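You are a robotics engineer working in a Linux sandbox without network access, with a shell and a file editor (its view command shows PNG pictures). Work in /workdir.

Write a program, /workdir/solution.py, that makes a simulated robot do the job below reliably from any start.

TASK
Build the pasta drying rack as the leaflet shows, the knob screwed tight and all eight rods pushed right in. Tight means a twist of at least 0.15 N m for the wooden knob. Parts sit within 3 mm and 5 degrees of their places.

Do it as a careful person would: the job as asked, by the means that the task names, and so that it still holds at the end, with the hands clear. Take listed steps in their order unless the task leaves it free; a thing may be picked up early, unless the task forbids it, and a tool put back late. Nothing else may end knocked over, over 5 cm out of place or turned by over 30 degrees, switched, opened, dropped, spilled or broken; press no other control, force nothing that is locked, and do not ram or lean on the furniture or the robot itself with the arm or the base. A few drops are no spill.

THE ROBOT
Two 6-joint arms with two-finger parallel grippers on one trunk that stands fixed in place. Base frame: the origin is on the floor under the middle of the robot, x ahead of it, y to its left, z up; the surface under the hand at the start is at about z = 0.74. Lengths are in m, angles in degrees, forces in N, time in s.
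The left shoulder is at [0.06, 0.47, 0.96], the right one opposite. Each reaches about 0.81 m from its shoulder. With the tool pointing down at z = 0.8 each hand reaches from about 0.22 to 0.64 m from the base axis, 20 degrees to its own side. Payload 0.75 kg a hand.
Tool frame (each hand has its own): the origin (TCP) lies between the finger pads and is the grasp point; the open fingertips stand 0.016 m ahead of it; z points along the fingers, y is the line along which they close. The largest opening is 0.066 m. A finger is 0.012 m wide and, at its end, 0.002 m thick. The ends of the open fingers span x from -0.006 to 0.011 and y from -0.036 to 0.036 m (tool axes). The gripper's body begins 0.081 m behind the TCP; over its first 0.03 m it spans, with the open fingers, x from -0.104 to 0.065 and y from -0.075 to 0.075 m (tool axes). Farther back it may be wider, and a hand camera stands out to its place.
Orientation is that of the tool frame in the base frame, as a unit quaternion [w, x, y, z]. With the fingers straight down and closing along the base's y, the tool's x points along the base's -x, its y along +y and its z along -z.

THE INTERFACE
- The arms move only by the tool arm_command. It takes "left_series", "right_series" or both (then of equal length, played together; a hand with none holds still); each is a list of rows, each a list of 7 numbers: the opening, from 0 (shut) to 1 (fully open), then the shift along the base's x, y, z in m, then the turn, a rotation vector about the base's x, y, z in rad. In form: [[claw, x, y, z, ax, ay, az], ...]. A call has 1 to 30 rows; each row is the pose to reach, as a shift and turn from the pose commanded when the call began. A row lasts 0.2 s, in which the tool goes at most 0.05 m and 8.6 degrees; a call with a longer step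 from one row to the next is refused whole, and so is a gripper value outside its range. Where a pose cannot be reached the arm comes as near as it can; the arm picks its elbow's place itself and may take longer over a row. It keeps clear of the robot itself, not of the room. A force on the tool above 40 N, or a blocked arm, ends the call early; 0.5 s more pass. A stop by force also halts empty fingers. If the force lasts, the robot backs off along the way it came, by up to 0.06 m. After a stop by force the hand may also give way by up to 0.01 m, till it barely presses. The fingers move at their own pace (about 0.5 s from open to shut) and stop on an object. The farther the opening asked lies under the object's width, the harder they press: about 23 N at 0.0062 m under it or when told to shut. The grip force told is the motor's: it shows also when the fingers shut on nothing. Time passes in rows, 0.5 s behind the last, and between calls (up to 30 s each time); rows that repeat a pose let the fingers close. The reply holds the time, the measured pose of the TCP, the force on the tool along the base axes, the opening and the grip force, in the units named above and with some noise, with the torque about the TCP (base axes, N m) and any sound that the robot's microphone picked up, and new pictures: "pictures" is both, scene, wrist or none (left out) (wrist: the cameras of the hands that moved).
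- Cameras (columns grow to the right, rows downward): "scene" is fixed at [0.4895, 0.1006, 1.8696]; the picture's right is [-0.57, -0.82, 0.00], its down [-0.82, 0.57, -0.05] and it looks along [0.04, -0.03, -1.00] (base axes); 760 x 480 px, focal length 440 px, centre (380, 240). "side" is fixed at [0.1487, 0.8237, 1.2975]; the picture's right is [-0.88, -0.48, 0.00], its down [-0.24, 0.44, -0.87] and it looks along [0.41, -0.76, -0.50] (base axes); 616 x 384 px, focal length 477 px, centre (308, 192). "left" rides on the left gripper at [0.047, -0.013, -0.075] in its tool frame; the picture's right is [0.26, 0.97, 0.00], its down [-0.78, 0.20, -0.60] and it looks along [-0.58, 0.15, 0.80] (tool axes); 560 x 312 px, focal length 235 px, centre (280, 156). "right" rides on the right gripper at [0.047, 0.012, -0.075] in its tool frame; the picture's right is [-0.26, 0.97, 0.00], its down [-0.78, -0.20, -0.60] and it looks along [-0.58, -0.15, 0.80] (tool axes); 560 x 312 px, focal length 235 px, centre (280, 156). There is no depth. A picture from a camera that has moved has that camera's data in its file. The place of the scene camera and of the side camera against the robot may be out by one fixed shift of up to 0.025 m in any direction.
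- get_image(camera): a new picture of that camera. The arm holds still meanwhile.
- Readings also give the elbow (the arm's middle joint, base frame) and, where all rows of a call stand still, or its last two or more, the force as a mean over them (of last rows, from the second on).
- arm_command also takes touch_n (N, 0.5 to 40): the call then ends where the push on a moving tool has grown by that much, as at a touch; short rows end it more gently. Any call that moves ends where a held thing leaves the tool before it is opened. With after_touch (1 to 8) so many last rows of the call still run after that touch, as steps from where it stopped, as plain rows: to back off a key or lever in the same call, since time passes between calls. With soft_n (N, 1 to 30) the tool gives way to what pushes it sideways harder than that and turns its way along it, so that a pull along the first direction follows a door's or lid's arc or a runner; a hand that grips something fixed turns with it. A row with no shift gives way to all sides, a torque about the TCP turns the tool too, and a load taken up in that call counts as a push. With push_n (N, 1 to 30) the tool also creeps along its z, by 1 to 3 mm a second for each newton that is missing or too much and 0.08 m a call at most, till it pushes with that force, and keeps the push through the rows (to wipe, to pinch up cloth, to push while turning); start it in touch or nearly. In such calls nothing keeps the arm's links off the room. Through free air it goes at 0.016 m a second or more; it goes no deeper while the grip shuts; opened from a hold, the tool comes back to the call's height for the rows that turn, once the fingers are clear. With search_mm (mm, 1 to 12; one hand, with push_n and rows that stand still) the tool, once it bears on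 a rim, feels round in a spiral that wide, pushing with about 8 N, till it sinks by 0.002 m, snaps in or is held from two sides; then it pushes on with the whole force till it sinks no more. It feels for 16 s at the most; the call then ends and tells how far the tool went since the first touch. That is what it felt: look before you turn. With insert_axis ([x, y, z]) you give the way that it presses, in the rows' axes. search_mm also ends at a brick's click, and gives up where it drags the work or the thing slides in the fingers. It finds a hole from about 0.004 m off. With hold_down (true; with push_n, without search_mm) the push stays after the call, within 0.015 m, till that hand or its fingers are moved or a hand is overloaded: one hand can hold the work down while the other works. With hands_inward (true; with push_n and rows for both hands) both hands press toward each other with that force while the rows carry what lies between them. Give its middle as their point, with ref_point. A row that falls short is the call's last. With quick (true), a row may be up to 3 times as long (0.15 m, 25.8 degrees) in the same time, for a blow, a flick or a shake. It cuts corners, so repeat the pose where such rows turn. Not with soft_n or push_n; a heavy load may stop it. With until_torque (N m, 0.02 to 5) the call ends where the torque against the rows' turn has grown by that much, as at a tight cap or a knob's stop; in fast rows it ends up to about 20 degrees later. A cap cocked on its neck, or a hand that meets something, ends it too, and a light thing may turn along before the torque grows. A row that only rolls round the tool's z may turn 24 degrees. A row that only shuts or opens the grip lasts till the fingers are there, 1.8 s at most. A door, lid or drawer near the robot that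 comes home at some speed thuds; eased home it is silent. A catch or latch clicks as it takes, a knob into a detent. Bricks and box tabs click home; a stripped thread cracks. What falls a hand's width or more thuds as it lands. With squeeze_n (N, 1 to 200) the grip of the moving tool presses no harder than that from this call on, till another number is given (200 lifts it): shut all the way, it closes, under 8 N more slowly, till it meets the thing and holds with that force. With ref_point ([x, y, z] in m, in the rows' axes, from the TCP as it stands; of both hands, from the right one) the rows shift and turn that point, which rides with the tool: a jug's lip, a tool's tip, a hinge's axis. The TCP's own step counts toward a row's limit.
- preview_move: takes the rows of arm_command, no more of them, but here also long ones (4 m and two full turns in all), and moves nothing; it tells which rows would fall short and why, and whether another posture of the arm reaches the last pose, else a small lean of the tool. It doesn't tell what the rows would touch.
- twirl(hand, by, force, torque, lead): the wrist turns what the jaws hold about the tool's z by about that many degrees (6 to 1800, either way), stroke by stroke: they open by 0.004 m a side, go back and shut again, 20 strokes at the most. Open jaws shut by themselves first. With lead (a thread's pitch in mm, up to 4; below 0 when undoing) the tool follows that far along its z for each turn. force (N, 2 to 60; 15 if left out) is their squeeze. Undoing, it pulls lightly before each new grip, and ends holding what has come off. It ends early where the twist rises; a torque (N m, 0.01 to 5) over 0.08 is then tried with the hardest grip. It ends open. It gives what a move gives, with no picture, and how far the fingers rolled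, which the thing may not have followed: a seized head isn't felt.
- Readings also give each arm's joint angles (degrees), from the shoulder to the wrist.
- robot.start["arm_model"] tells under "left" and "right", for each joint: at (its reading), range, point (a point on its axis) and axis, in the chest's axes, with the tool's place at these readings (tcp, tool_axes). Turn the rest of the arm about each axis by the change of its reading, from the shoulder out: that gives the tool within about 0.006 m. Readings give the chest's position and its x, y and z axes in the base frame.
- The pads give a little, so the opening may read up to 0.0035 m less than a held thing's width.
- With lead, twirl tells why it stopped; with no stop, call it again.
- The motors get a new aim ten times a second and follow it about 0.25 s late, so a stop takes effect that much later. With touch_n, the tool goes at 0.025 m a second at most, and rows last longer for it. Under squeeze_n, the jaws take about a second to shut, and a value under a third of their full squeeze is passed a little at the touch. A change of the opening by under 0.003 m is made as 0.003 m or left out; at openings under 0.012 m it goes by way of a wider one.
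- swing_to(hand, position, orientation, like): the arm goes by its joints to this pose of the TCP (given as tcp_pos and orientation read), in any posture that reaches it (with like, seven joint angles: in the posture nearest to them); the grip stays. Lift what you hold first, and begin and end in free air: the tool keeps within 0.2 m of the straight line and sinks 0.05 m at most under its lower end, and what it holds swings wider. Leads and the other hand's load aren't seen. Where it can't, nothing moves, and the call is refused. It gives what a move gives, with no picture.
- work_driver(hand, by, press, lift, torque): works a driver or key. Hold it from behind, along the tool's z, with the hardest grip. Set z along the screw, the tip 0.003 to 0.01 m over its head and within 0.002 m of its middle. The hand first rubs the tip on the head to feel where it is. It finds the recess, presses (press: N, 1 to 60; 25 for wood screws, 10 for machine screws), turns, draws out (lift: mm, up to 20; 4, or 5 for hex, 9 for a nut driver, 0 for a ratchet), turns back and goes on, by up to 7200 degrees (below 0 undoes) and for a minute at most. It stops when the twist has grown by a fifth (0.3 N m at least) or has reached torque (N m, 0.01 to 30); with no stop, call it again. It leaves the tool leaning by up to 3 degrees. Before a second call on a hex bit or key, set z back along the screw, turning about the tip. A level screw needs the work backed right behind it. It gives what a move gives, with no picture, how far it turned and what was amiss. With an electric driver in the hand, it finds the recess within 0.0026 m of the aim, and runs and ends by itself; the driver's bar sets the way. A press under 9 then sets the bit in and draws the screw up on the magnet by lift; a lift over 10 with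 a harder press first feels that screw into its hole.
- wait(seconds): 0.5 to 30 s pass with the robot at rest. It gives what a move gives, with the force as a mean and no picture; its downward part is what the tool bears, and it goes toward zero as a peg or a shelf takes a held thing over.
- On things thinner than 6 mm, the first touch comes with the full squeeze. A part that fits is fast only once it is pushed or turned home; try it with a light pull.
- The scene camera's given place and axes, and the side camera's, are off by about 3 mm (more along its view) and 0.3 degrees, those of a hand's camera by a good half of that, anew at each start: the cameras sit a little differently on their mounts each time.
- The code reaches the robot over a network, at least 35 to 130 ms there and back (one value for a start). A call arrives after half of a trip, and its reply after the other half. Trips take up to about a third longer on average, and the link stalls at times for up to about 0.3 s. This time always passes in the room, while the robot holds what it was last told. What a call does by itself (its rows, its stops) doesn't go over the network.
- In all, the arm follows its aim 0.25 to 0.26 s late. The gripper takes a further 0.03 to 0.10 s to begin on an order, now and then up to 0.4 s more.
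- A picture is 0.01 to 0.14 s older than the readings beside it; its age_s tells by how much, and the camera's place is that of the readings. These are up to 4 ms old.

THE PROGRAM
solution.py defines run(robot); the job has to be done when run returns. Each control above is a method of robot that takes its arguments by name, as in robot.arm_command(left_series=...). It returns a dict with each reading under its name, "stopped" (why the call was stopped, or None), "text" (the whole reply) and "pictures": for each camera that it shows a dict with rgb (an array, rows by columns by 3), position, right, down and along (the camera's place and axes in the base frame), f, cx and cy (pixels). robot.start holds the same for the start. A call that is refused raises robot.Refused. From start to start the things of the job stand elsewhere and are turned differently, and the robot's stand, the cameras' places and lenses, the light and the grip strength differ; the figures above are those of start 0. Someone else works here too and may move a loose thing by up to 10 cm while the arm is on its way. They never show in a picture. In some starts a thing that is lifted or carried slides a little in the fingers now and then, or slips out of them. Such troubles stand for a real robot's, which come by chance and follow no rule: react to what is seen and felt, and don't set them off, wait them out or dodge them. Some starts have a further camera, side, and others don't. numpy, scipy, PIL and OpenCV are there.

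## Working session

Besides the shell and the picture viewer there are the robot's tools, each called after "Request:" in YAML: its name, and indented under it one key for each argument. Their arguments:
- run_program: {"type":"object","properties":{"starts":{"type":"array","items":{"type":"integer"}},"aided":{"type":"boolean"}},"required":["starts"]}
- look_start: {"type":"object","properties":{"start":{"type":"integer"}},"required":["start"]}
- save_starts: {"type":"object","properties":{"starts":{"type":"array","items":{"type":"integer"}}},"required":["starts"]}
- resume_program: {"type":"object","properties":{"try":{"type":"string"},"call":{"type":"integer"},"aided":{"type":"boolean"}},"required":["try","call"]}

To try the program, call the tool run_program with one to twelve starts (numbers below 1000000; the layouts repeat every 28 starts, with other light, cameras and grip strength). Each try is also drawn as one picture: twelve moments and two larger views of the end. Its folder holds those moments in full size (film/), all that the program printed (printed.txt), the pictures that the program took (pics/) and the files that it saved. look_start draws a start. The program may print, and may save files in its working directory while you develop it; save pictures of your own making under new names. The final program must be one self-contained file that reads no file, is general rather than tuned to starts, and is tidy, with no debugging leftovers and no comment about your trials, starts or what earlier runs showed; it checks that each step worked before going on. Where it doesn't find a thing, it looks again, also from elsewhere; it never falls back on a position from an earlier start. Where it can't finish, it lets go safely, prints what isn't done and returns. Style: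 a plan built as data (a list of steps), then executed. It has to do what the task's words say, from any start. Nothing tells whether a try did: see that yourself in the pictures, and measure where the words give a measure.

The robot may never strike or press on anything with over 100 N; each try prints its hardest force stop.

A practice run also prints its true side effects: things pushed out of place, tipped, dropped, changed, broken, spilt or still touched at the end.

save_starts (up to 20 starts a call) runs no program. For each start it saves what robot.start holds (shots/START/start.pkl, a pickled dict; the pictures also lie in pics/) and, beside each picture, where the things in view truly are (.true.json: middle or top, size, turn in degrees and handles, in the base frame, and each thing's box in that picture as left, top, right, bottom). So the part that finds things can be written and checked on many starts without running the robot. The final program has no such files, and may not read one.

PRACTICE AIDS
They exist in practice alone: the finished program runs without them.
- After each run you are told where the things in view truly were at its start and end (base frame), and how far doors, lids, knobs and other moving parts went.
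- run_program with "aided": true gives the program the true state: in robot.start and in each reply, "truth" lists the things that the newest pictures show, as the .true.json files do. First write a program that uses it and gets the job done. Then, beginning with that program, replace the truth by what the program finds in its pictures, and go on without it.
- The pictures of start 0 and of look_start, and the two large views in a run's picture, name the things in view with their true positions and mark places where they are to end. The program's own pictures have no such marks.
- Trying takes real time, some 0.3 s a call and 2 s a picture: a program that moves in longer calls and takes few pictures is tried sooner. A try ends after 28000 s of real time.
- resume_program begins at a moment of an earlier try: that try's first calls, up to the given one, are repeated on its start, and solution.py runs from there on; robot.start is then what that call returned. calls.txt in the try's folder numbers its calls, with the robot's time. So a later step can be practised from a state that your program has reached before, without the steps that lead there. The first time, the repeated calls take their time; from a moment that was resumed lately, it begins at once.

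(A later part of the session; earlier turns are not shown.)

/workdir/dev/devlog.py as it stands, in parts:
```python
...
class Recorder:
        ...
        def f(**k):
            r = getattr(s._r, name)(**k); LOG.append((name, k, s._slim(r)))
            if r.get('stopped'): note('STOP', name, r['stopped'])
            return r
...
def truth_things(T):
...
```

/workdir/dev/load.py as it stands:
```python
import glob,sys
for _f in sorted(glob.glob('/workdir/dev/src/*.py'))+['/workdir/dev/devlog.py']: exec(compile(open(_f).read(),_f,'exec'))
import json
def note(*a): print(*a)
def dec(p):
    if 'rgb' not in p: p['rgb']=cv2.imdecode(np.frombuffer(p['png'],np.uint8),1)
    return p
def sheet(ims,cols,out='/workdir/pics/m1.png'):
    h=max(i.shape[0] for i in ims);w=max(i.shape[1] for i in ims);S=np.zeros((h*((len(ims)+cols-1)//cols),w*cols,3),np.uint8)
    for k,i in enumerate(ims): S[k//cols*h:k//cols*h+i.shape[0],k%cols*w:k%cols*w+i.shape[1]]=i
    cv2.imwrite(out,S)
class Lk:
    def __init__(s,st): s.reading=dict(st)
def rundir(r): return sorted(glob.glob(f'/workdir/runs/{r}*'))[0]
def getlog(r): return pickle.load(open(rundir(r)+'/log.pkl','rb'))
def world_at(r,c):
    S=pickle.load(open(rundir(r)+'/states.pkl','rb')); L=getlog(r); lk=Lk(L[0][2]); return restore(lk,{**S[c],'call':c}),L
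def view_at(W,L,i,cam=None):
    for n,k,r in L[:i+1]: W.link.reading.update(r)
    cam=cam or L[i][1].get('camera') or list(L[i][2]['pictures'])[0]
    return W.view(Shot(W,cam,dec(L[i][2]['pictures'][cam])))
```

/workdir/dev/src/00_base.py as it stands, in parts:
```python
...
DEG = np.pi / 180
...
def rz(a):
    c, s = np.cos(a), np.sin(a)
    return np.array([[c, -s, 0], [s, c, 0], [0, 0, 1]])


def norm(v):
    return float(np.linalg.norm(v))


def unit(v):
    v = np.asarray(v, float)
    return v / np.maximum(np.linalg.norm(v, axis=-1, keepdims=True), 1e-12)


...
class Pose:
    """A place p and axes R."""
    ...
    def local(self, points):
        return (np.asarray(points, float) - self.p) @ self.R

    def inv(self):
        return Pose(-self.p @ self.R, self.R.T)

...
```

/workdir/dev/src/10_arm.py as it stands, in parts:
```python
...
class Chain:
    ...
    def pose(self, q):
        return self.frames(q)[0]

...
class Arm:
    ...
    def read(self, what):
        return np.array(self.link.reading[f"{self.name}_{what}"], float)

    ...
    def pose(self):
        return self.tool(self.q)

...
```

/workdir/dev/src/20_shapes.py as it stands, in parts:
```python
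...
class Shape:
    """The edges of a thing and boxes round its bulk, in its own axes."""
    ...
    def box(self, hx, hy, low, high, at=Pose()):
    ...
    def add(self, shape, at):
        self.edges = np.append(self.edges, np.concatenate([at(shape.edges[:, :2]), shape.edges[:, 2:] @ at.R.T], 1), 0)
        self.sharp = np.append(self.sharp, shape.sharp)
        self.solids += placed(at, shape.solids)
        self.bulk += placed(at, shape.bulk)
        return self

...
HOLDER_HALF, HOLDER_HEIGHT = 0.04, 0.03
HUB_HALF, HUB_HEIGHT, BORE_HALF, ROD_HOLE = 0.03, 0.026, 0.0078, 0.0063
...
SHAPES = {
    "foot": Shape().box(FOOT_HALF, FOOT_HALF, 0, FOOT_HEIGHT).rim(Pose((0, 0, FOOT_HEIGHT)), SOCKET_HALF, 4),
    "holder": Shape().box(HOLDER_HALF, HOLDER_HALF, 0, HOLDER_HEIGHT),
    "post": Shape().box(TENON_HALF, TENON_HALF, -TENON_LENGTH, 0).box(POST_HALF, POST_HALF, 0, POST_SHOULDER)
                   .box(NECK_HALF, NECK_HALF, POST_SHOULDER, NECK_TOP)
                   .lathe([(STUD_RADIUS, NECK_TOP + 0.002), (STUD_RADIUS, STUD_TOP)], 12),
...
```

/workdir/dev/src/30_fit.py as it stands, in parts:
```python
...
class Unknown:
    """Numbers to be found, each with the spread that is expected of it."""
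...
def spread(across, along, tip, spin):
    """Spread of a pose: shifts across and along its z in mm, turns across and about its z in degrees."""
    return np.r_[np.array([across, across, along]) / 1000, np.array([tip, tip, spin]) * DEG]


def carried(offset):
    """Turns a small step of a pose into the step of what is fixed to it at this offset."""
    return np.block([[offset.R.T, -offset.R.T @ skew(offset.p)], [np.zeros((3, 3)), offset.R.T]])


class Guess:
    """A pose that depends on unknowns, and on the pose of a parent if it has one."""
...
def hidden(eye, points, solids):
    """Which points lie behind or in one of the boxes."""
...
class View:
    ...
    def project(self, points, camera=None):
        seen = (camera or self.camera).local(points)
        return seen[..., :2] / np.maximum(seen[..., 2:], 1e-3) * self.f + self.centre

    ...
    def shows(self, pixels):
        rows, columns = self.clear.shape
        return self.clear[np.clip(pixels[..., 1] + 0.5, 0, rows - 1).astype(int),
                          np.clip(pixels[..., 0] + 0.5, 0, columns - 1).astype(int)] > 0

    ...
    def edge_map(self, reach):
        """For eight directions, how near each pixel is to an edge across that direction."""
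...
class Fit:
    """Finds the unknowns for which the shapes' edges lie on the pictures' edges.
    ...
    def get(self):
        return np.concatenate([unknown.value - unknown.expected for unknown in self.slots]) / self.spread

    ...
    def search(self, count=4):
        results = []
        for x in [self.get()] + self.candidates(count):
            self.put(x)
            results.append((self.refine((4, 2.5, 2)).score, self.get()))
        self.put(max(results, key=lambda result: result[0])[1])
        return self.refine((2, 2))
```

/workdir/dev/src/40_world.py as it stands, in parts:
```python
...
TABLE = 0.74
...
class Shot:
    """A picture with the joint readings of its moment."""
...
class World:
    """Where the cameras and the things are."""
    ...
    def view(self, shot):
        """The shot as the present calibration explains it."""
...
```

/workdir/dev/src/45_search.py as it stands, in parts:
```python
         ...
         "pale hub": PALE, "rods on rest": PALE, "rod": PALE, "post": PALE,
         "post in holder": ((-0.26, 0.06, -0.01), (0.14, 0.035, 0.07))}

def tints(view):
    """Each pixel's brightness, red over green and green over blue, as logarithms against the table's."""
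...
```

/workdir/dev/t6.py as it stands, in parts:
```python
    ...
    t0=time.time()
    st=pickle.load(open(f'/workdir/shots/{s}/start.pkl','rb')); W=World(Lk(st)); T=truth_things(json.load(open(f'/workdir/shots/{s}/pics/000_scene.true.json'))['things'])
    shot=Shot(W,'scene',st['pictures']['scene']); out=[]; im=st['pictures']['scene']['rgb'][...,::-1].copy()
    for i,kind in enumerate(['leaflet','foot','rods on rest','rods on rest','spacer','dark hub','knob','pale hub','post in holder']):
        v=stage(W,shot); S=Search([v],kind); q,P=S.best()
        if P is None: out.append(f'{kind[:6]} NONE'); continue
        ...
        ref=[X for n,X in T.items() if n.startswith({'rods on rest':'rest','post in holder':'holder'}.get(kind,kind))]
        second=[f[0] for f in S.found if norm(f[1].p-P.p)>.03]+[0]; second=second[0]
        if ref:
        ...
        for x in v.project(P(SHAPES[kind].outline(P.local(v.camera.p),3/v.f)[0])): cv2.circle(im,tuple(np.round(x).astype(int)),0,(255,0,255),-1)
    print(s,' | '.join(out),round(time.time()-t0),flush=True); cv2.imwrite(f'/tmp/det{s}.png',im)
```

```bash
cd /workdir/dev; cat > t8.py <<'E'
from load import *
def note(*a): pass
def keep_fit(*a): pass
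ims=[];R=[]
for s in range(0,68):
    st=pickle.load(open(f'/workdir/shots/{s}/start.pkl','rb')); W=World(Lk(st)); T=truth_things(json.load(open(f'/workdir/shots/{s}/pics/000_scene.true.json'))['things'])
    v=W.view(Shot(W,'scene',st['pictures']['scene'])); kind='post in holder'; P=T['holder']
    g=Guess(P,spread(10,3,.3,1)); f=Fit([(v,Guess(v.camera),[(kind,SHAPES[kind],g)])]).search(); R.append((s,g.pose().p,g.pose().yaw))
    px=v.project(g.pose()((0,0,.274))); c=v.project(g.pose()((0,0,.12))).round().astype(int)
    t=tints(v); x,y=px.round().astype(int); w=t[max(y-1,0):y+2,max(x-1,0):x+2].reshape(-1,3)
    im=cv2.copyMakeBorder(st['pictures']['scene']['rgb'][...,::-1],60,60,60,60,cv2.BORDER_CONSTANT)[c[1]+5:c[1]+115,c[0]+5:c[0]+115]; im=cv2.resize(im,None,fx=1.5,fy=1.5,interpolation=cv2.INTER_CUBIC)
    b=w[np.argmin(w[:,1]+w[:,2])] if len(w) else np.zeros(3)
    cv2.putText(im,f'{s} {f.match[kind]:.2f}',(2,12),0,.45,(0,255,255),1); cv2.putText(im,f'{b[0]:.1f} {b[1]:.2f} {b[2]:.2f}',(2,160),0,.45,(0,255,255),1); ims.append(im)
sheet(ims,12); pickle.dump(R,open('/workdir/dev/posts.pkl','wb'))
E
python3 t8.py
```

```text
(no output)
```

View /workdir/pics/m1.png

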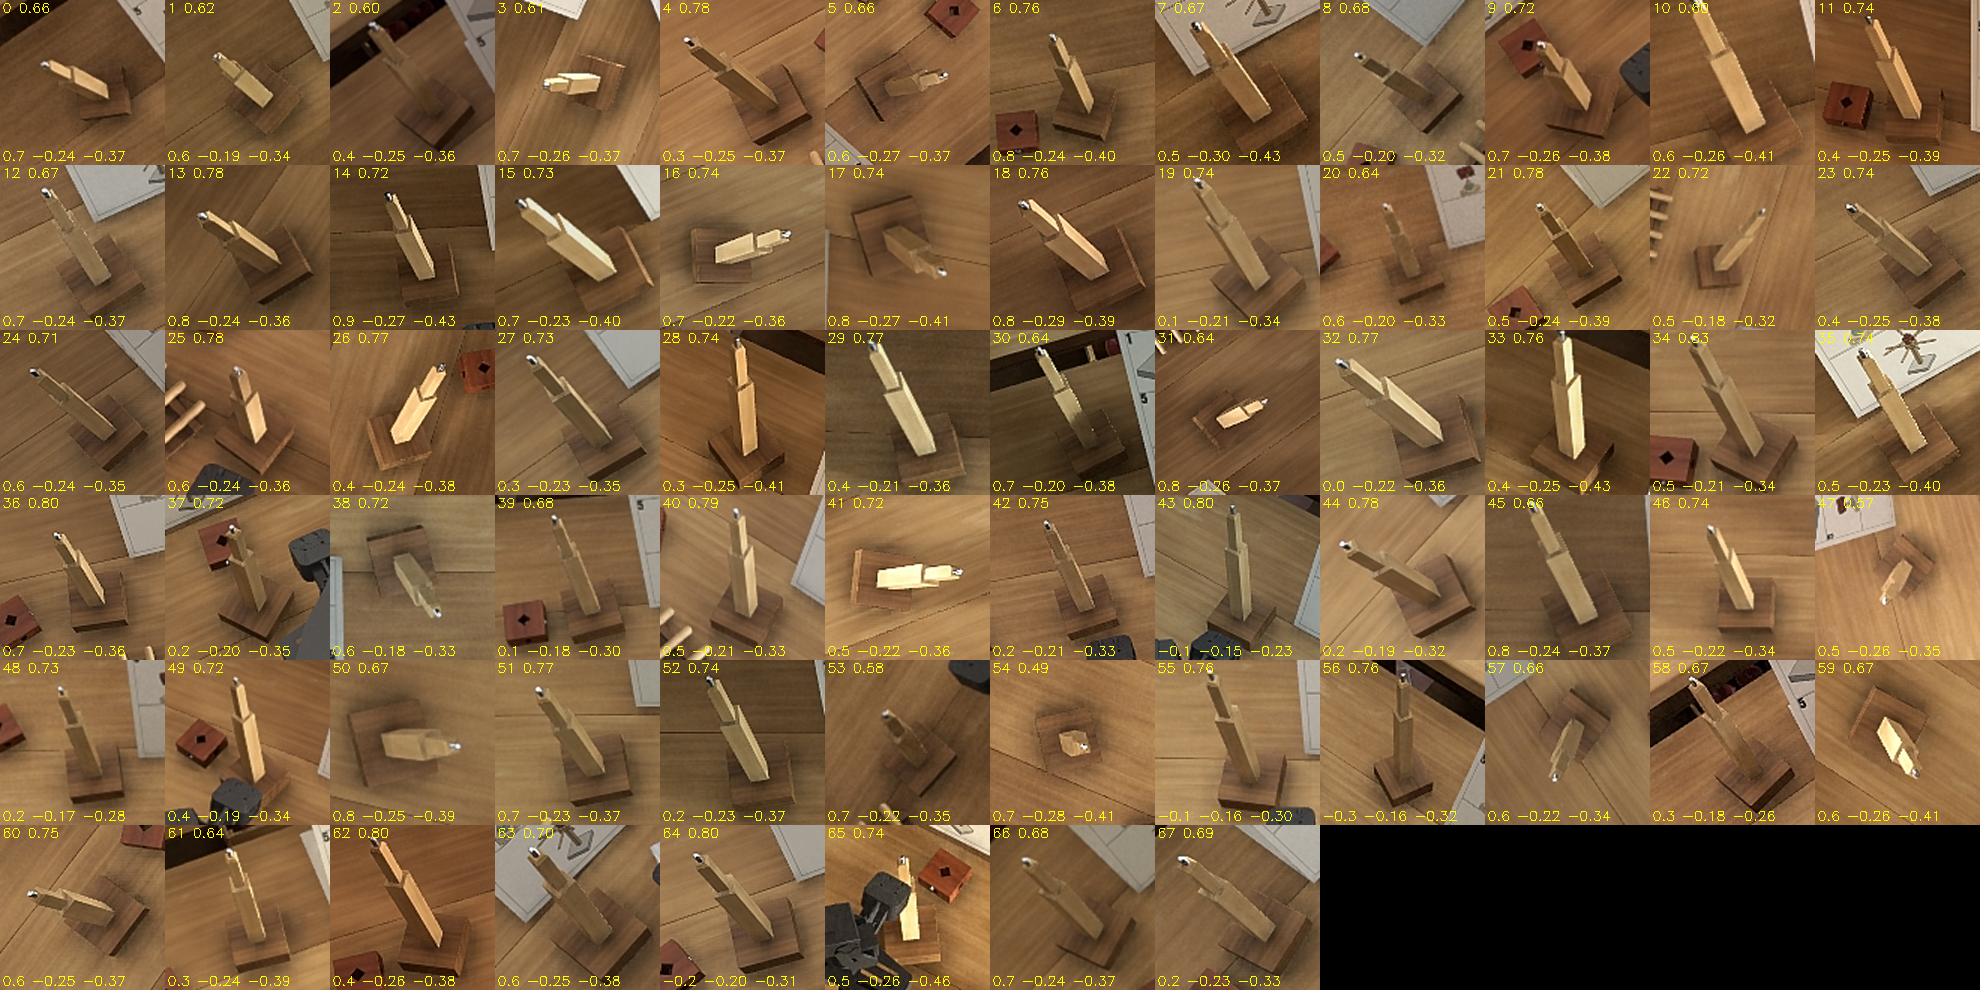

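```bash
cd /workdir/dev; cat > src/45_search.py <<'E'


# ---------------------------------------------------------------- searching the table

WORK_AREA = np.array([(0.22, -0.72), (0.95, 0.72)])
ANY = 9.0


def tint(brightness, redness, yellowness):
    """Ranges of a colour's brightness, red over green and green over blue, as logarithms against the table's."""
    return np.array([brightness, redness, yellowness]).T


PALE = tint((0.2, ANY), (-0.17, -0.03), (-0.2, 0.03))
REDDISH = tint((-1.0, 0.0), (0.17, 0.45), (-0.2, 0.25))
BORE = tint((-ANY, -0.8), (-ANY, ANY), (-ANY, ANY)), Shape().box(0.003, 0.003, HUB_HEIGHT - 0.004, HUB_HEIGHT - 0.003)
COLOURS = {
    "leaflet": [(tint((-0.2, ANY), (-0.27, -0.13), (-0.4, -0.2)), None)],
    "foot": [(tint((0.2, ANY), (-0.3, -0.2), (-0.45, -0.3)), None)],
    "spacer": [(tint((-0.8, 0.5), (-0.9, -0.36), (-0.45, -0.15)), None)],
    "pale hub": [(PALE, None), BORE], "dark hub": [(REDDISH, None), BORE], "knob": [(REDDISH, None)],
    "rods on rest": [(PALE, None)], "rod": [(PALE, None)], "post": [(PALE, None)],
    "post in holder": [
        (tint((-0.45, -0.15), (0.035, 0.11), (-0.07, 0.08)), Shape().box(HOLDER_HALF, HOLDER_HALF, 0.029, 0.03)),
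        (tint((-0.3, ANY), (-0.2, -0.02), (-0.2, 0.15)), Shape().box(0.008, 0.008, 0.06, 0.25)),
        (tint((-1.0, ANY), (-0.35, -0.13), (-0.5, -0.24)), Shape().box(0.001, 0.001, 0.273, 0.279))],
}


def tints(view):
    tint = np.log(view.image + 4) @ np.array([[1 / 3, 1, 0], [1 / 3, -1, 1], [1 / 3, 0, -1]], np.float32)
    points = np.array([(x, y, TABLE) for x in np.arange(0.28, 0.75, 0.01) for y in np.arange(-0.5, 0.5, 0.01)])
    pixels = view.project(points)
    x, y = pixels[view.shows(pixels) & ~hidden(view.camera.p, points, view.solids)].round().astype(int).T
    return tint - np.median(tint[y, x], 0) if len(x) > 50 else np.zeros_like(tint)


def uncovered(view):
    """Where nothing that is known is in the way."""
    clear = view.clear.copy()
    for at, half in view.solids:
        corners = at(half * list(itertools.product((1, -1), repeat=3)))
        if view.camera.local(corners)[:, 2].min() > 0.02:
            cv2.fillConvexPoly(clear, cv2.convexHull(view.project(corners).round().astype(np.int32)), 0)
    return clear > 0


class Search:
    """Looks all over the table in one view for a kind of thing in one way of lying, by its colours and its edges."""

    def __init__(self, view, kind, resting=Pose()):
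        self.view, self.kind, self.resting = view, kind, resting
        self.random = random = np.random.default_rng(0)
        self.clear, seen = uncovered(view), tints(view)
        shape = Shape().add(SHAPES[kind], resting)
        self.size = max(half.max() for _, half in shape.bulk)
        self.patches = []
        for (low, high), part in COLOURS[kind][:None if resting.lean == 0 else 1]:
            apart = (seen - np.clip(seen, low, high)) / (0.1, 0.025, 0.04)
            self.patches.append((np.where(self.clear, np.exp(-0.5 * (apart ** 2).sum(2)), 0.25), self.within(part or shape)))
        points = self.patches[0][1]
        around = points + unit(random.normal(size=points.shape) * (1, 1, 0)) * 0.018
        self.around = around[np.linalg.norm(around[:, None, :2] - points[:, :2], axis=2).min(1) > 0.009][:70]
        lengths = np.linalg.norm(shape.edges[:, 1] - shape.edges[:, 0], axis=1)
        chosen = random.choice(len(lengths), 200 if shape.sharp.mean() > 0.6 else 600, p=lengths / lengths.sum())
        a, b, *self.faces = shape.edges[chosen].transpose(1, 0, 2)
        self.points, self.ways, self.sharp = a + (b - a) * random.random((len(a), 1)), unit(b - a), shape.sharp[chosen]

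    def within(self, shape):
        areas = np.array([np.sort(half)[1:].prod() for _, half in shape.solids])
        boxes = [shape.solids[i] for i in self.random.choice(len(areas), 1500, p=areas / areas.sum())]
        return np.array([at(half * self.random.uniform(-1, 1, 3)) for at, half in boxes])

    def pixels(self, points, places):
        """Where the points show when the thing is at each of the places (x, y, z, yaw)."""
        cos, sin, (x, y, z) = np.cos(places[:, 3:]), np.sin(places[:, 3:]), points.T
        return self.view.project(places[:, None, :3] + np.stack([cos * x - sin * y, sin * x + cos * y, z + 0 * cos], 2))

    def cells(self, pixels):
        columns, rows = np.clip(pixels + 0.5, 0, np.array(self.clear.shape[::-1]) - 1).astype(int).transpose(2, 0, 1)
        return rows, columns

    def contrast(self, places):
        """How much better the colours suit in the thing than round it."""
        shares = [likeness[self.cells(self.pixels(points[:20 if i else 80], places))].mean(1)
                  for i, (likeness, points) in enumerate(self.patches)]
        shares[0] -= self.patches[0][0][self.cells(self.pixels(self.around, places))].mean(1)
        return np.prod(np.maximum(shares, 0) + 0.05, 0) ** (1 / len(shares))

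    def edginess(self, places, reach):
        """The share of the thing's edges that have an edge of the picture near them."""
        (x, y, z), cos, sin = (self.view.camera.p - places[:, :3]).T, np.cos(places[:, 3]), np.sin(places[:, 3])
        eyes = np.c_[cos * x + sin * y, cos * y - sin * x, z]
        one, other = (eyes @ face.T - (self.points * face).sum(1) for face in self.faces)
        shown = np.where(self.sharp, np.maximum(one, other) > 0, one * other < 0)
        pixels = self.pixels(self.points, places)
        along, cells = self.pixels(self.points + 0.001 * self.ways, places) - pixels, self.cells(pixels)
        layers = np.round(np.arctan2(-along[..., 0], along[..., 1]) / (np.pi / 8)).astype(int) % 8
        return (np.where(self.clear[cells], self.view.edge_map(reach)[(layers, *cells)], 0.3) * shown).sum(1) / (shown.sum(1) + 1)

    def best(self, area=WORK_AREA, heights=lambda places: TABLE):
        """How well the likeliest pose suits the view, from 0 to 2, and that pose; by a narrowing random search."""
        yaw = 50 * DEG if self.kind == "leaflet" else np.pi
        places = self.random.uniform((*area[0], 0, -yaw), (*area[1], 0, yaw), (60000, 4))
        places[:, 2] = heights(places[:, :2])
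        places = places[np.argsort(-np.concatenate([self.contrast(part) for part in np.split(places, 20)]))[:2000]]
        for reach, step in ((4, 0.01), (4, 0.006), (2, 0.004), (2, 0.002), (1, 0.001), (1, 0)):
            places[:, 2] = heights(places[:, :2])
            scores = self.contrast(places) + self.edginess(places, reach)
            order, best = np.argsort(-scores), []
            while len(order) and len(best) < 12:
                best.append(order[0])
                order = order[np.linalg.norm(places[order, :2] - places[order[0], :2], axis=1) > 0.012]
            self.found = [(scores[b], Pose(places[b][:3])) for b in best]
            kept = np.repeat(places[best], 120, 0)
            jitter = self.random.normal(size=kept.shape) * np.tile(np.geomspace(0.05, 5, 120), len(best))[:, None]
            places = kept + jitter * step * np.array([1, 1, 0, 0.7 / self.size])
        return scores.max(), Pose(places[0, :3], rz(places[0, 3])) @ self.resting
E
sed -i "s/Search(\[v\],kind)/Search(v,kind)/; s/norm(f\[1\].p-P.p)>.03/norm(f[1].p-P.p)>.1/" t6.py
(python3 t6.py 0 14 > /tmp/a.txt 2>&1 &  python3 t6.py 14 28 > /tmp/b.txt 2>&1; wait); cat /tmp/a.txt /tmp/b.txt | sed 's/ | / /g'
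```

```text
0 leaf 1.3/0.0 (0.72,-0.04,-2) foot 1.9/0.0 rods 1.9/1.6 rods 1.7/0.0 spac 1.4/0.5 dark 1.3/0.9 knob 1.4/0.7 pale 1.8/0.8 post 0.9/0.7 20
1 leaf 1.4/0.0 (0.67,-0.05,-9) foot 1.9/0.0 rods 1.9/0.0 rods 1.1/0.9h spac 1.4/0.6 dark 1.5/0.9 knob 1.4/0.7 pale 1.6/0.9 post 1.2/0.8 20
2 leaf 1.3/0.0 (0.62,0.00,-11) foot 1.2/0.0h rods 1.8/0.0 rods 1.4/0.0 spac 1.4/0.6 dark 1.5/0.9 knob 0.7/0.6 E138 pale 1.7/0.9 post 0.9/0.8 Y-7 21
3 leaf 1.3/0.0 (0.70,-0.05,-1) foot 1.9/0.0 rods 1.5/1.1 rods 1.2/0.0 spac 1.4/0.7 Y-12 dark 1.3/1.0 knob 1.4/0.7 pale 1.8/1.0 post 1.0/0.8 Y-7 21
4 leaf 1.2/0.0 (0.75,-0.04,-1) foot 1.1/0.0h rods 1.6/1.6 rods 1.6/0.0 spac 1.4/0.7 dark 1.7/0.9 knob 0.6/0.6 E216h pale 1.7/0.9 post 1.1/0.9 Y9 21
5 leaf 1.2/1.1 (0.71,-0.18,1) foot 1.9/0.0 rods 1.8/1.8 rods 1.9/0.0 spac 1.4/0.7 Y-8 dark 1.5/0.9 knob 1.6/0.7 pale 1.7/0.8 post 1.1/0.8 21
6 leaf 1.2/0.0 (0.72,-0.12,-3) foot 1.6/0.0 rods 1.4/0.0 rods 0.8/0.6 E34 spac 1.4/0.7 dark 1.5/0.8 knob 1.4/0.6h pale 1.3/0.8h post 1.0/0.8 Y42 21
7 leaf 1.1/0.0 (0.73,0.14,-1) foot 1.4/0.0h rods 1.7/0.0 rods 0.8/0.6 spac 1.4/0.6 dark 1.5/0.9 knob 1.4/0.8 pale 1.4/0.9 post 0.7/0.7 Y-14 20
8 leaf 1.2/0.0 (0.72,0.12,0) foot 1.2/0.0h rods 1.8/1.5 rods 1.5/0.0 spac 1.3/0.6 dark 1.6/0.7 knob 1.5/0.7 pale 1.4/0.8 post 0.8/0.8 Y-30 18
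9 leaf 1.3/0.0 (0.71,0.07,1) foot 1.2/0.0h rods 1.8/1.3 rods 1.6/0.0 spac 1.5/0.7 dark 1.3/0.9 knob 1.4/0.7 pale 1.6/0.8 post 0.9/0.8 Y8 21
10 leaf 1.1/0.0 (0.70,-0.15,-5) foot 1.0/0.0h rods 1.0/1.0 E39h rods 1.0/0.0h spac 1.5/0.7 dark 1.6/1.0 knob 1.5/0.7 pale 1.7/1.1 post 1.0/0.8 21
11 leaf 1.3/0.0 (0.73,-0.02,2) foot 1.9/0.0 rods 1.2/1.1 E89h rods 1.1/0.0 E31h spac 1.4/0.7 dark 1.6/0.9 knob 1.5/0.7 pale 1.6/0.9 post 0.8/0.8 Y29 22
12 leaf 1.1/0.0 (0.81,-0.06,-2) foot 1.2/0.0h rods 1.9/0.0 rods 1.4/0.0 spac 1.5/0.7 dark 1.6/0.8 knob 1.4/0.7 pale 1.5/0.7 post 1.2/0.8 22
13 leaf 1.2/0.0 (0.69,0.09,-10) foot 1.5/0.0 rods 1.7/0.0 rods 1.3/0.0 E59 spac 1.3/0.6 dark 1.5/0.8 knob 1.4/0.7 pale 1.3/0.8 post 0.8/0.8 E189 Y-6 22
14 leaf 1.3/0.0 (0.67,-0.12,3) foot 1.3/0.0 rods 1.4/1.4 rods 1.4/0.0 E37h spac 1.5/0.7 dark 1.4/0.9 knob 1.6/0.7 pale 1.6/1.1 post 1.1/0.8 Y-8 20
15 leaf 1.2/0.0 (0.73,-0.02,1) foot 1.9/0.0 rods 1.5/0.0 rods 0.9/0.9 spac 1.5/0.7 Y8 dark 1.6/0.9 knob 0.8/0.8 E790h pale 0.9/0.8 E776 Y7h post 1.0/0.8 Y8 21
16 leaf 1.1/0.9 (0.72,0.07,-9) foot 1.9/0.0 rods 1.8/1.5 rods 1.5/0.0 spac 1.4/0.7 dark 1.3/1.0 knob 1.6/0.7 pale 1.8/0.9 post 1.2/0.7 Y-7 20
17 leaf 1.1/0.0 (0.77,-0.06,-4) foot 2.0/0.0 rods 1.8/1.8 rods 1.8/0.0 spac 1.5/0.7 Y-10 dark 1.6/0.8 knob 1.8/0.7 pale 1.8/0.7 post 1.2/0.8 22
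18 leaf 1.2/0.0 (0.72,-0.06,-6) foot 1.5/0.0 rods 1.7/0.0 rods 1.2/0.0 spac 1.5/0.7 dark 1.5/0.9 knob 0.7/0.7 E308h pale 1.6/1.0 post 1.2/0.7 22
19 leaf 1.2/0.0 (0.66,-0.01,-7) foot 1.3/0.0h rods 1.3/0.0h rods 1.0/0.7h spac 1.5/0.6 dark 1.7/0.8 knob 1.5/0.7 pale 1.0/0.8 Y-6h post 1.4/0.7 23
20 leaf 1.2/0.0 (0.71,0.10,0) foot 1.5/0.0 rods 1.7/1.6 rods 1.5/0.0 spac 1.4/0.6 Y-9 dark 1.5/0.9 knob 1.5/0.6 pale 1.7/0.8 post 1.2/0.8 20
21 leaf 1.2/0.0 (0.67,-0.06,-7) foot 1.7/0.0 rods 1.8/1.6 rods 1.5/0.0 spac 1.3/0.6 Y-7 dark 1.5/0.9 knob 1.0/0.7 pale 1.7/0.8 post 0.9/0.8 Y-12 20
22 leaf 1.2/0.0 (0.66,-0.03,-16) foot 1.9/0.0 rods 1.8/1.8 rods 1.8/0.0 spac 1.4/0.7 Y-7 dark 1.0/0.9 E585 Y16h knob 1.6/1.2 pale 0.9/0.9 E215 Y-9 post 1.3/0.7 Y10 18
23 leaf 1.1/0.0 (0.75,0.03,2) foot 1.4/0.0 rods 1.7/1.4 rods 1.5/0.0 spac 1.4/0.6 dark 1.6/0.9 knob 1.6/0.7 pale 1.6/0.8 post 1.4/0.8 21
24 leaf 1.2/0.0 (0.69,-0.06,7) foot 1.2/0.0h rods 1.8/1.5 rods 1.6/0.0 spac 1.4/0.6 dark 1.3/0.8h knob 1.3/0.7h pale 1.4/0.8 E28 post 1.4/0.8 20
25 leaf 1.2/0.0 (0.74,-0.04,0) foot 2.0/0.0 rods 1.9/0.0 rods 1.2/1.0 E33h spac 1.5/0.6 dark 1.5/0.8 knob 0.7/0.7 E433h pale 1.4/0.8h post 1.1/0.8 Y-21 22
26 leaf 1.3/0.0 (0.69,-0.09,2) foot 1.9/0.0 rods 1.7/1.3 rods 1.3/0.0 spac 1.5/0.8 dark 1.2/1.0 knob 1.5/0.9 pale 1.7/0.9 post 1.1/0.8 Y6 21
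27 leaf 1.2/0.0 (0.73,-0.03,-3) foot 1.0/0.0h rods 1.8/1.5 rods 1.5/0.0 spac 1.5/0.6 dark 1.2/0.9h knob 1.4/0.8 pale 1.6/0.8 post 1.3/0.7 23
```

```bash
cd /workdir/dev; python3 - <<'E'
p='src/45_search.py'; s=open(p).read()
s=s.replace('''self.around, places))].mean(1)
''','''self.around, places))].mean(1) / len(shares)
''')
s=s.replace('''            self.found = [(scores[b], Pose(places[b][:3])) for b in best]
''','')
s=s.replace('''        return scores.max(), Pose(places[0, :3], rz(places[0, 3])) @ self.resting
''','''        if self.sharp.mean() < 0.6 or self.kind == "leaflet":
            self.found = []
            return scores.max(), Pose(places[0, :3], rz(places[0, 3])) @ self.resting
        self.found = sorted((self.polished(place + (0, 0, 0, spin * DEG)) for place in places[::120][:5] for spin in (0, 30, -30)), key=lambda found: -found[0])
        return self.found[0]

    def polished(self, place):
        start = Pose(place[:3], rz(place[3])) @ self.resting
        guess = Guess(start, terms=[(Unknown(spread(3, 0.1, 0.1, min(10, 0.6 / self.size))), carried(Pose(R=start.R)))])
        match = Fit([(self.view, Guess(self.view.camera), [(self.kind, SHAPES[self.kind], guess)])]).search(2).match
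        pose = guess.pose() @ self.resting.inv()
        return self.contrast(np.r_[pose.p, pose.yaw][None])[0] + match.get(self.kind, 0), guess.pose()
''')
open(p,'w').write(s)
s=open('t6.py').read()
s=s.replace("print(s,' | '.join(out),","print(s,' '.join(o for o in out if o[:4]=='post' or (('E' in o or 'Y' in o) and o[-1]!='h')),")
open('t6.py','w').write(s)
E
(timeout 560 python3 t6.py 0 14 > /tmp/a.txt 2>&1 &  timeout 560 python3 t6.py 14 28 > /tmp/b.txt 2>&1; wait); cat /tmp/a.txt /tmp/b.txt
```

```text
0 post 1.3/0.8 32
1 post 1.5/0.8 34
2 knob 0.6/0.0 E140 post 1.4/0.8 32
3 spac 1.7/1.2 Y-6 post 1.4/0.7 32
4 post 1.1/0.8 32
5 post 1.5/0.9 29
6 rods 0.8/0.0 E34 spac 1.7/0.8 Y-8 post 1.5/0.9 31
7 post 1.1/0.7 27
8 post 1.1/1.0 30
9 post 1.2/0.6 30
10 post 1.4/0.7 34
11 post 1.5/0.8 32
12 post 1.5/0.9 34
13 rods 1.3/0.0 E59 post 1.2/0.8 33
14 post 1.5/1.0 34
15 post 1.5/0.0 33
16 post 1.6/0.9 31
17 post 1.6/0.9 34
18 post 1.5/0.7 32
19 post 1.5/0.7 32
20 post 1.5/0.9 29
21 post 1.3/0.8 27
22 spac 1.7/0.6 Y8 post 1.6/0.8 29
23 post 1.6/0.8 26
24 post 1.5/0.9 33
25 post 1.6/1.0 32
26 post 1.5/0.8 33
27 post 1.4/0.9 33
```

```bash
cd /workdir/dev
grep -l "roll(" e1*.py; for f in e12.py e13.py e14.py e15.py; do echo "== $f"; cat $f | cut -c1-330; done
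```

```text
e14.py
e15.py
e16.py
== e12.py
def experiment(W):
    L, R = W.arms['left'], W.arms['right']; T = W.things; foot = T['foot']; post = T['post']; H = Hands(W)
    h = POST_SHOULDER + HUB_HEIGHT + SPACER_HEIGHT; t = T['dark hub']; arm = L
    J = Joint(post, upright_seats(h, np.pi / 4), -UP, NECK_TOP - h, (0, 0, NECK_TOP), (40 * DEG, 25 * DEG))
    seat = min(J.seats, key=lambda s: norm((post.pose @ s).step_to(t.pose))); g = t.place.inv()
    if not enter(H, arm, t, J, seat) or not lower(H, arm, t, J, seat, [0], (5,)): return
    done = [T['spacer'], T['pale hub'], t]
    release(W, arm, t, J, seat); W.see([W.look('left'), W.look('right')], [t], done[:2]); note(truth_of(W, t.name))
    W.park(L)
    closeup(W, R, post.pose((0, 0, .243)), 0, 60, 0, .03, x=-.01)
    closeup(W, R, T['dark hub'].pose((0, 0, .013)), 0, 50, 0, .06, x=-.02)
    checkpoint(W, 'stack done')
    t = T['knob']; h += HUB_HEIGHT; J = Joint(post, [Pose((0, 0, h), rz(a * DEG)) for a in range(0, 360, 30)], -UP, STUD_TOP - h, (0, 0, STUD_TOP), (0, 2 * DEG))
    cost, arm, g = H.plan(t, J, [L, R]); note('plan', cost, arm.name, g.p, 180 - Pose(R=g.R).lean / DEG)
    H.pick(arm, t, g); W.see([W.look(arm.name)], [t]); checkpoint(W, 'knob picked')
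    seat = H.present(arm, t, J, done, elevation(5, 20)); checkpoint(W, 'knob presented'); note(truth_of(W, 'knob'), truth_of(W, 'post'))
    lower(H, arm, t, J, seat, [J.depth, J.depth - .004, J.depth - .008], (3,)); W.look('left'); checkpoint(W, 'knob on')
== e13.py
def experiment(W):
    L, R = W.arms['left'], W.arms['right']; T = W.things; foot = T['foot']; post = T['post']; H = Hands(W)
    done = [T['dark hub'], T['spacer'], T['pale hub']]; arm = R
    t = T['knob']; h = .239; J = Joint(post, [Pose((0, 0, h), rz(a * DEG)) for a in range(0, 360, 30)], -UP, STUD_TOP - h, (0, 0, STUD_TOP), (0, 2 * DEG), .01)
    seat = H.present(arm, t, J, done, elevation(5, 20)); checkpoint(W, 'knob presented'); note(truth_of(W, 'knob'), truth_of(W, 'post'))
    lower(H, arm, t, J, seat, [J.depth, J.depth - .004], (3,)); W.look('left'); checkpoint(W, 'knob on')
    for k in range(3):
        r = W.link.call('twirl', hand='right', by=360, force=15, torque=.07, lead=1.0); note([l for l in r['text'].split('\n') if not l.startswith(('left_', 'chest', 'right_', 'time'))]); state(arm); W.look('left'); note(truth_of(W, 'knob'), truth_of(W, 'dark hub'), r['time_s'])
== e14.py
def experiment(W):
    L, R = W.arms['left'], W.arms['right']; T = W.things; post = T['post']; H = Hands(W); t = T['knob']; arm = R; s = arm.chain.sense
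    def roll(to, **k):
        q = arm.aim.copy(); n = int(abs(to * s * DEG - q[5]) / (8 * DEG)) + 1; way = np.r_[np.zeros(5), np.sign(to * s * DEG - q[5])]
        path = [np.r_[q[:5], a] for a in np.linspace(q[5], to * s * DEG, n + 1)[1:]]; arm.aim = path[-1]
        return arm.send([arm.lead(p, way) for p in path], **k)
    arm.force = np.zeros(3); arm.set_opening(0, squeeze_n=12); note('q', arm.aim / DEG, s)
    for k in range(12):
        ms = []
        for to in (-50, 50, 150):
            if to > arm.aim[5] * s / DEG:
                roll(to); r = W.link.reading; ms.append((r['right_moment'][2], round((arm.q[5] - arm.aim[5]) / DEG, 2), r.get('sounds') or r.get('sound')))
        state(arm); W.look('left'); note('stroke', k, ms, truth_of(W, 'knob'), truth_of(W, 'dark hub')[:2], truth_of(W, 'foot'), r['time_s']); checkpoint(W, f'stroke {k}')
        if min(m[0] for m in ms) > .3 or max(abs(m[0]) for m in ms) > .33: break
        arm.set_opening(.044); roll(-150)
        z = truth_of(W, 'knob')[0][2]; P = arm.target; c = post.pose((0, 0, STUD_TOP)); arm.settle(Pose((c[0], c[1], z + .0135), P.R), .001, 2); arm.set_opening(0)
    note(W.link.reading['text'])
== e15.py
def experiment(W):
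    L, R = W.arms['left'], W.arms['right']; T = W.things; post = T['post']; H = Hands(W); t = T['knob']; arm = R; s = arm.chain.sense
    arm.set_opening(.044, squeeze_n=200); roll(arm, -150)
    P = arm.target; c = post.pose((0, 0, STUD_TOP)); arm.settle(Pose((c[0], c[1], 1.0325), P.R), .001, 3); arm.set_opening(0); state(arm, 'gripped'); checkpoint(W, 'gripped')
    for to in (-120, -105, -95, -90, -85, -80, -76, -72, -68, -64, -60, -55, -50, -40, -30):
        stop = roll(arm, to, 4); r = W.link.reading; text = [l for l in r['text'].split('\n') if not l.startswith(('left_', 'chest', 'right', 'time'))]; m = r['right_moment'][2]; W.look('left')
        note(to, 'M', m, 'lag', round((arm.q[5] - arm.aim[5]) / DEG, 2), 'open', arm.opening, truth_of(W, 'knob')[:3], truth_of(W, 'dark hub')[1], truth_of(W, 'foot')[1], text)
        if stop: break
```

```bash
cd /workdir; cut -c1-210 runs/020_start10/notes.txt | head -50; echo; cut -c1-210 runs/022_start10/notes.txt | sed -n '1,8p;19,45p'
```

```text
[1] q [ 56.51  34.18  43.64   0.55  99.75 -41.45] 1.0
[3]  right miss [-0.73 -0.15  0.37] rot [-0.04  0.11  0.2 ] F [-4.8, -8.4, -6.5] M [0.11, -0.01, 0.01] dq [-0.02 -1.4  -0.56 -0.   -0.13  0.35] open 31.3 12.5
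[4] stroke 0 [(-0.03, np.float64(-0.26), None), (0.01, np.float64(-0.16), None)] ([0.344, -0.039, 1.028], 131.0, 2, [1.012, 1.044]) ([0.345, -0.039, 0.99], 131.0) ([0.345, -0.04, 0.752], -5.0, 0, [0.74, 0.764])
[4] CHECKPOINT stroke 0 262
[13]  right miss [ 0.19 -0.32  0.88] rot [ 0.04 -0.1   0.33] F [-1.0, -3.1, -0.4] M [0.21, -0.19, 0.07] dq [ 0.04 -1.4  -0.41  0.15  0.01  0.45] open 30.9 9.9
[14] stroke 1 [(0.05, np.float64(-0.36), None), (0.07, np.float64(-0.35), None), (0.07, np.float64(-0.35), None)] ([0.344, -0.04, 1.024], -170.0, 0, [1.008, 1.039]) ([0.344, -0.04, 0.99], 128.0) ([0.345, -0.04,
[14] CHECKPOINT stroke 1 272
[23]  right miss [ 0.16 -0.27  2.07] rot [ 0.25 -0.23  0.03] F [5.4, 8.3, 3.8] M [-0.16, 0.06, 0.04] dq [ 0.03 -1.32 -0.41  0.14  0.08  0.15] open 30.9 9.2
[24] stroke 2 [(0.07, np.float64(-0.36), None), (0.01, np.float64(-0.46), None), (0.04, np.float64(-0.06), None)] ([0.344, -0.04, 1.023], -106.0, 0, [1.007, 1.038]) ([0.344, -0.04, 0.99], 128.0) ([0.345, -0.04,
[24] CHECKPOINT stroke 2 282
[32]  right miss [-0.23 -0.52  0.28] rot [-0.02 -0.03  0.05] F [-4.3, -8.1, -1.6] M [0.17, -0.16, 0.08] dq [ 0.01 -1.41 -0.65  0.15  0.08  0.15] open 30.9 9.7
[33] stroke 3 [(0.04, np.float64(-0.56), None), (0.04, np.float64(-0.46), None), (0.08, np.float64(-0.06), None)] ([0.344, -0.039, 1.022], -44.0, 0, [1.006, 1.038]) ([0.344, -0.039, 0.99], 128.0) ([0.345, -0.04
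[33] CHECKPOINT stroke 3 291
[42]  right miss [ 0.9  -0.33  0.06] rot [-0.03 -0.13  0.08] F [-2.4, -4.3, 0.8] M [0.09, -0.17, 0.05] dq [ 0.07 -1.59 -0.39  0.14  0.02  0.34] open 31.3 9.5
[43] stroke 4 [(0.07, np.float64(-0.46), None), (0.06, np.float64(-0.56), None), (0.05, np.float64(-0.16), None)] ([0.345, -0.04, 1.021], 16.0, 0, [1.006, 1.037]) ([0.345, -0.04, 0.99], 128.0) ([0.345, -0.04, 0
[43] CHECKPOINT stroke 4 301
[51]  right miss [ 0.28 -0.64  0.56] rot [-0.04 -0.12  0.21] F [-6.3, -12.1, -3.9] M [0.08, -0.15, 0.02] dq [ 0.04 -1.43 -0.55  0.11 -0.01  0.44] open 30.9 9.5
[52] stroke 5 [(0.06, np.float64(-0.16), None), (0.04, np.float64(-0.46), None), (0.02, np.float64(-0.26), None)] ([0.345, -0.04, 1.02], 76.0, 0, [1.005, 1.036]) ([0.345, -0.04, 0.99], 128.0) ([0.345, -0.04, 0.
[52] CHECKPOINT stroke 5 310
[61]  right miss [0.79 0.7  2.67] rot [ 0.52 -0.41  0.13] F [2.9, 4.6, 2.9] M [0.02, -0.12, 0.04] dq [ 0.03 -1.27 -0.42  0.06  0.24  0.34] open 30.9 10.0
[62] stroke 6 [(0.02, np.float64(-0.16), None), (0.06, np.float64(-0.36), None), (0.04, np.float64(-0.15), None)] ([0.345, -0.038, 1.02], 141.0, 1, [1.004, 1.035]) ([0.345, -0.038, 0.99], 128.0) ([0.345, -0.04,
[62] CHECKPOINT stroke 6 320
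[70]  right miss [ 0.48  0.32 -0.02] rot [ 0.12 -0.14  0.14] F [8.0, 12.7, 7.3] M [-0.29, 0.15, 0.0] dq [ 0.03 -1.56 -0.44  0.07  0.1   0.34] open 30.9 10.0
[71] stroke 7 [(0.05, np.float64(-0.16), None), (0.05, np.float64(-0.36), None), (0.0, np.float64(-0.15), None)] ([0.345, -0.039, 1.019], -154.0, 0, [1.003, 1.034]) ([0.345, -0.039, 0.99], 128.0) ([0.345, -0.04
[71] CHECKPOINT stroke 7 329
[79] STOP arm_command stopped in row 4 (right hand): the held thing left the tool; the commanded pose is now the measured one
[79]  right miss [0. 0. 0.] rot [0. 0. 0.] F [1.7, 1.4, 1.7] M [-0.08, 0.06, -0.02] dq [ 0.  0.  0.  0. -0.  0.] open 0.0 25.7
[80] stroke 8 [(0.09, np.float64(-0.46), None), (0.0, np.float64(-0.46), None), (-0.02, np.float64(0.0), None)] ([0.353, -0.043, 1.019], 129.0, 2, [1.003, 1.035]) ([0.353, -0.042, 0.99], 129.0) ([0.345, -0.04, 
[80] CHECKPOINT stroke 8 338
[85] STOP arm_command stopped in row 2 (right hand): the held thing left the tool; the commanded pose is now the measured one
[88]  right miss [ 0.74 -3.31 22.96] rot [ 0.87 -1.62 -0.02] F [-8.8, -15.3, -9.1] M [0.2, -0.07, 0.04] dq [-0.21 -0.74  2.46  1.21 -2.34  0.24] open 0.0 0.0
[89] stroke 9 [(0.0, np.float64(-0.56), None), (0.05, np.float64(-0.35), None), (0.04, np.float64(-0.06), None)] ([0.345, -0.04, 1.018], 129.0, 0, [1.003, 1.034]) ([0.345, -0.04, 0.99], 129.0) ([0.345, -0.04, 0
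[89] CHECKPOINT stroke 9 347
[98]  right miss [ 0.11 -3.49 21.96] rot [ 1.12 -1.43  0.06] F [-8.9, -14.7, -8.7] M [0.22, -0.06, 0.05] dq [-0.16 -0.58  1.97  1.17 -2.09  0.31] open 0.0 9.5
[99] stroke 10 [(-0.02, np.float64(-0.86), None), (0.05, np.float64(-0.46), None), (0.05, np.float64(-0.16), None)] ([0.345, -0.043, 1.018], 129.0, 1, [1.003, 1.034]) ([0.345, -0.042, 0.99], 129.0) ([0.345, -0.
[99] CHECKPOINT stroke 10 357
[108]  right miss [ 1.27 -3.17 23.25] rot [ 1.28 -1.51 -0.32] F [-6.6, -12.1, -5.6] M [0.12, -0.02, 0.05] dq [-0.15 -0.76  2.54  1.16 -2.27  0.11] open 0.0 5.9
[109] stroke 11 [(0.03, np.float64(-0.66), None), (0.04, np.float64(-0.46), None), (0.05, np.float64(0.14), None)] ([0.346, -0.041, 1.018], 129.0, 0, [1.003, 1.034]) ([0.346, -0.041, 0.99], 129.0) ([0.345, -0.0
[109] CHECKPOINT stroke 11 367
[115] time_s: 822.8
left_tcp_pos: [0.3082, 0.112, 1.0368]
left_orientation: [0.377, 0.574, 0.657, -0.311]
left_ft_force: [-0.2, 0.1, 0.8]
left_mean force: [-0.01, 0.16, -0.15]
left_moment: [-0.01, 0.03, -0.02]
left_opening: 0.066
left_gripper_force: 0.1
left_joint angles: [40.7, -7.8, 0.0, 122.3, 69.4, 35.9, -90.5]
left_elbow: [0.0738, 0.4581, 1.2648]
right_tcp_pos: [0.3467, -0.0397, 1.0523]

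[1] -110 None -110.0 0.04
[2] -70 None -70.0 0.19
[3] STOP arm_command stopped in row 5 (right hand): the torque grew by the amount asked; the commanded pose is now the measured one
[4] -30 stopped in row 5 (right hand): the torque grew by the amount asked; the commanded pose is now the measured one -36.754990662720715 -0.02
[5] -32.754990662720715 0.33
[9] locate ['left', 'right'] 1.0 {'dark hub': (0.79, 233, [0.1, -0.3, 0.3, 0.2, 0.1, -1.4]), 'knob': (0.57, 86, [-0.1, 0.3, -0.2, -1.0, -0.0, -0.0]), 'pale hub': (0.77, 115, [0.1, -0.1, 0.2, 0.3, 0.0, -1.0]), '
[9] ([0.345, -0.04, 1.018], 111.0, 0, [1.003, 1.034])
[12] CHECKPOINT knob done 348
[28] CHECKPOINT rod picked 364
[33] locate ['left', 'right'] 1.0 {'rod 4': (0.8, 118, [0.3, 0.0, 0.3, 0.0, -0.1, 0.2]), 'pale hub': (0.79, 81, [0.1, 0.2, 0.0, -0.2, 0.3, 0.2]), 'dark hub': (0.8, 96, [-0.1, 0.1, 0.4, -0.3, -0.3, 0.5]), 'space
[33] misfit 20.640178603671675 3.0339731675881523 0.7300910617924355
[39] locate ['left', 'right'] 1.0 {'rod 4': (0.79, 129, [-0.0, 0.1, 0.5, 0.0, -0.3, 0.1]), 'pale hub': (0.8, 76, [0.0, -0.1, -0.0, 0.0, -0.0, 0.3]), 'dark hub': (0.82, 99, [-0.0, -0.1, 0.1, -0.1, -0.0, -0.3]), 
[39] misfit 2.8001004067387676 0.8797122686595371 0.2300662014743637
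[45] locate ['left', 'right'] 1.0 {'rod 4': (0.78, 123, [1.1, -0.0, 0.3, -0.0, -0.4, 0.0]), 'pale hub': (0.81, 77, [0.0, -0.0, 0.0, 0.0, -0.1, 0.0]), 'dark hub': (0.81, 97, [0.0, 0.0, -0.0, 0.1, 0.0, 0.0]), 'sp
[45] misfit 3.2313255814562165 2.020804592979819 0.46201607267289396
[51] locate ['left', 'right'] 1.0 {'rod 4': (0.79, 133, [-1.9, 0.1, 0.7, 0.0, 0.1, -0.0]), 'pale hub': (0.79, 79, [-0.1, 0.0, -0.0, -0.1, 0.2, 0.1]), 'dark hub': (0.81, 95, [-0.0, -0.0, -0.1, 0.0, -0.2, 0.1]), 
[51] misfit 5.788779988414737 2.240166136777915 0.6880142681934058
[55] locate ['left', 'right'] 1.0 {'rod 4': (0.8, 132, [-1.1, 0.1, -0.7, -0.0, 0.6, 0.0]), 'pale hub': (0.8, 79, [0.0, 0.0, 0.0, 0.0, -0.3, -0.2]), 'dark hub': (0.79, 96, [-0.0, -0.0, 0.1, 0.1, 0.2, -0.2]), 'sp
[55] misfit 5.735530047103695 3.694822029639186 0.40621411558070025
[59] CHECKPOINT rod presented 395
[59] ([0.463, -0.054, 0.942], -64.0, 90, [0.936, 0.949]) ([0.345, -0.04, 0.942], -97.0, 0, [0.929, 0.955])
[61] 0.002 [3.22 0.36 0.09] ([0.462, -0.054, 0.943], -67.0, 90, [0.937, 0.95]) ([0.345, -0.04, 0.942], -97.0, 0, [0.929, 0.955])
[61]  left miss [ 1.19 -0.27  0.41] rot [ 0.06 -0.08  0.04] F [0.5, -0.1, -2.2] M [-0.09, 0.04, -0.02] dq [ 0.04 -1.69 -0.23  0.66  0.13 -0.38] open 10.5 33.0
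[63] -0.002 [-1.54  0.88  0.06] ([0.458, -0.053, 0.944], -64.0, 90, [0.937, 0.95]) ([0.345, -0.04, 0.942], -97.0, 0, [0.929, 0.955])
[63]  left miss [ 0.44 -0.05  0.91] rot [ 0.02 -0.02  0.06] F [2.1, -2.1, -2.2] M [-0.02, 0.03, 0.04] dq [-0.   -1.51 -0.51  0.53  0.11 -0.29] open 10.5 33.1
[65] -0.005 [-4.    0.48  0.54] ([0.455, -0.052, 0.943], -49.0, 89, [0.936, 0.951]) ([0.345, -0.04, 0.942], -97.0, 0, [0.929, 0.955])
[65]  left miss [1.03 0.56 0.43] rot [-0.1  -0.49  0.2 ] F [4.9, -3.4, -2.8] M [-0.06, 0.01, -0.04] dq [ 0.07 -1.54 -0.61  0.35  0.07  0.38] open 10.5 33.1
[67] -0.008 [-8.76  0.37  0.27] ([0.451, -0.052, 0.943], -58.0, 89, [0.936, 0.95]) ([0.344, -0.041, 0.942], -97.0, 0, [0.929, 0.955])
[67]  left miss [-0.79  0.06  0.55] rot [-0.02 -0.24  0.14] F [3.4, -2.9, -2.1] M [-0.04, 0.01, 0.07] dq [-0.1  -1.35 -0.92  0.27  0.13  0.26] open 10.5 33.3
[69] -0.012 [-11.06   0.4    0.32] ([0.448, -0.051, 0.942], -63.0, 90, [0.936, 0.949]) ([0.345, -0.04, 0.942], -97.0, 0, [0.929, 0.955])
[69]  left miss [ 0.94  0.29 -0.21] rot [-0.05 -0.17  0.27] F [5.8, -5.4, -3.5] M [-0.04, 0.07, 0.07] dq [ 0.02 -1.57 -0.64  0.24  0.13  0.18] open 10.5 33.4
[69] CHECKPOINT rod in 405
[69] real 236 cpu 10 sim 831.9
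```

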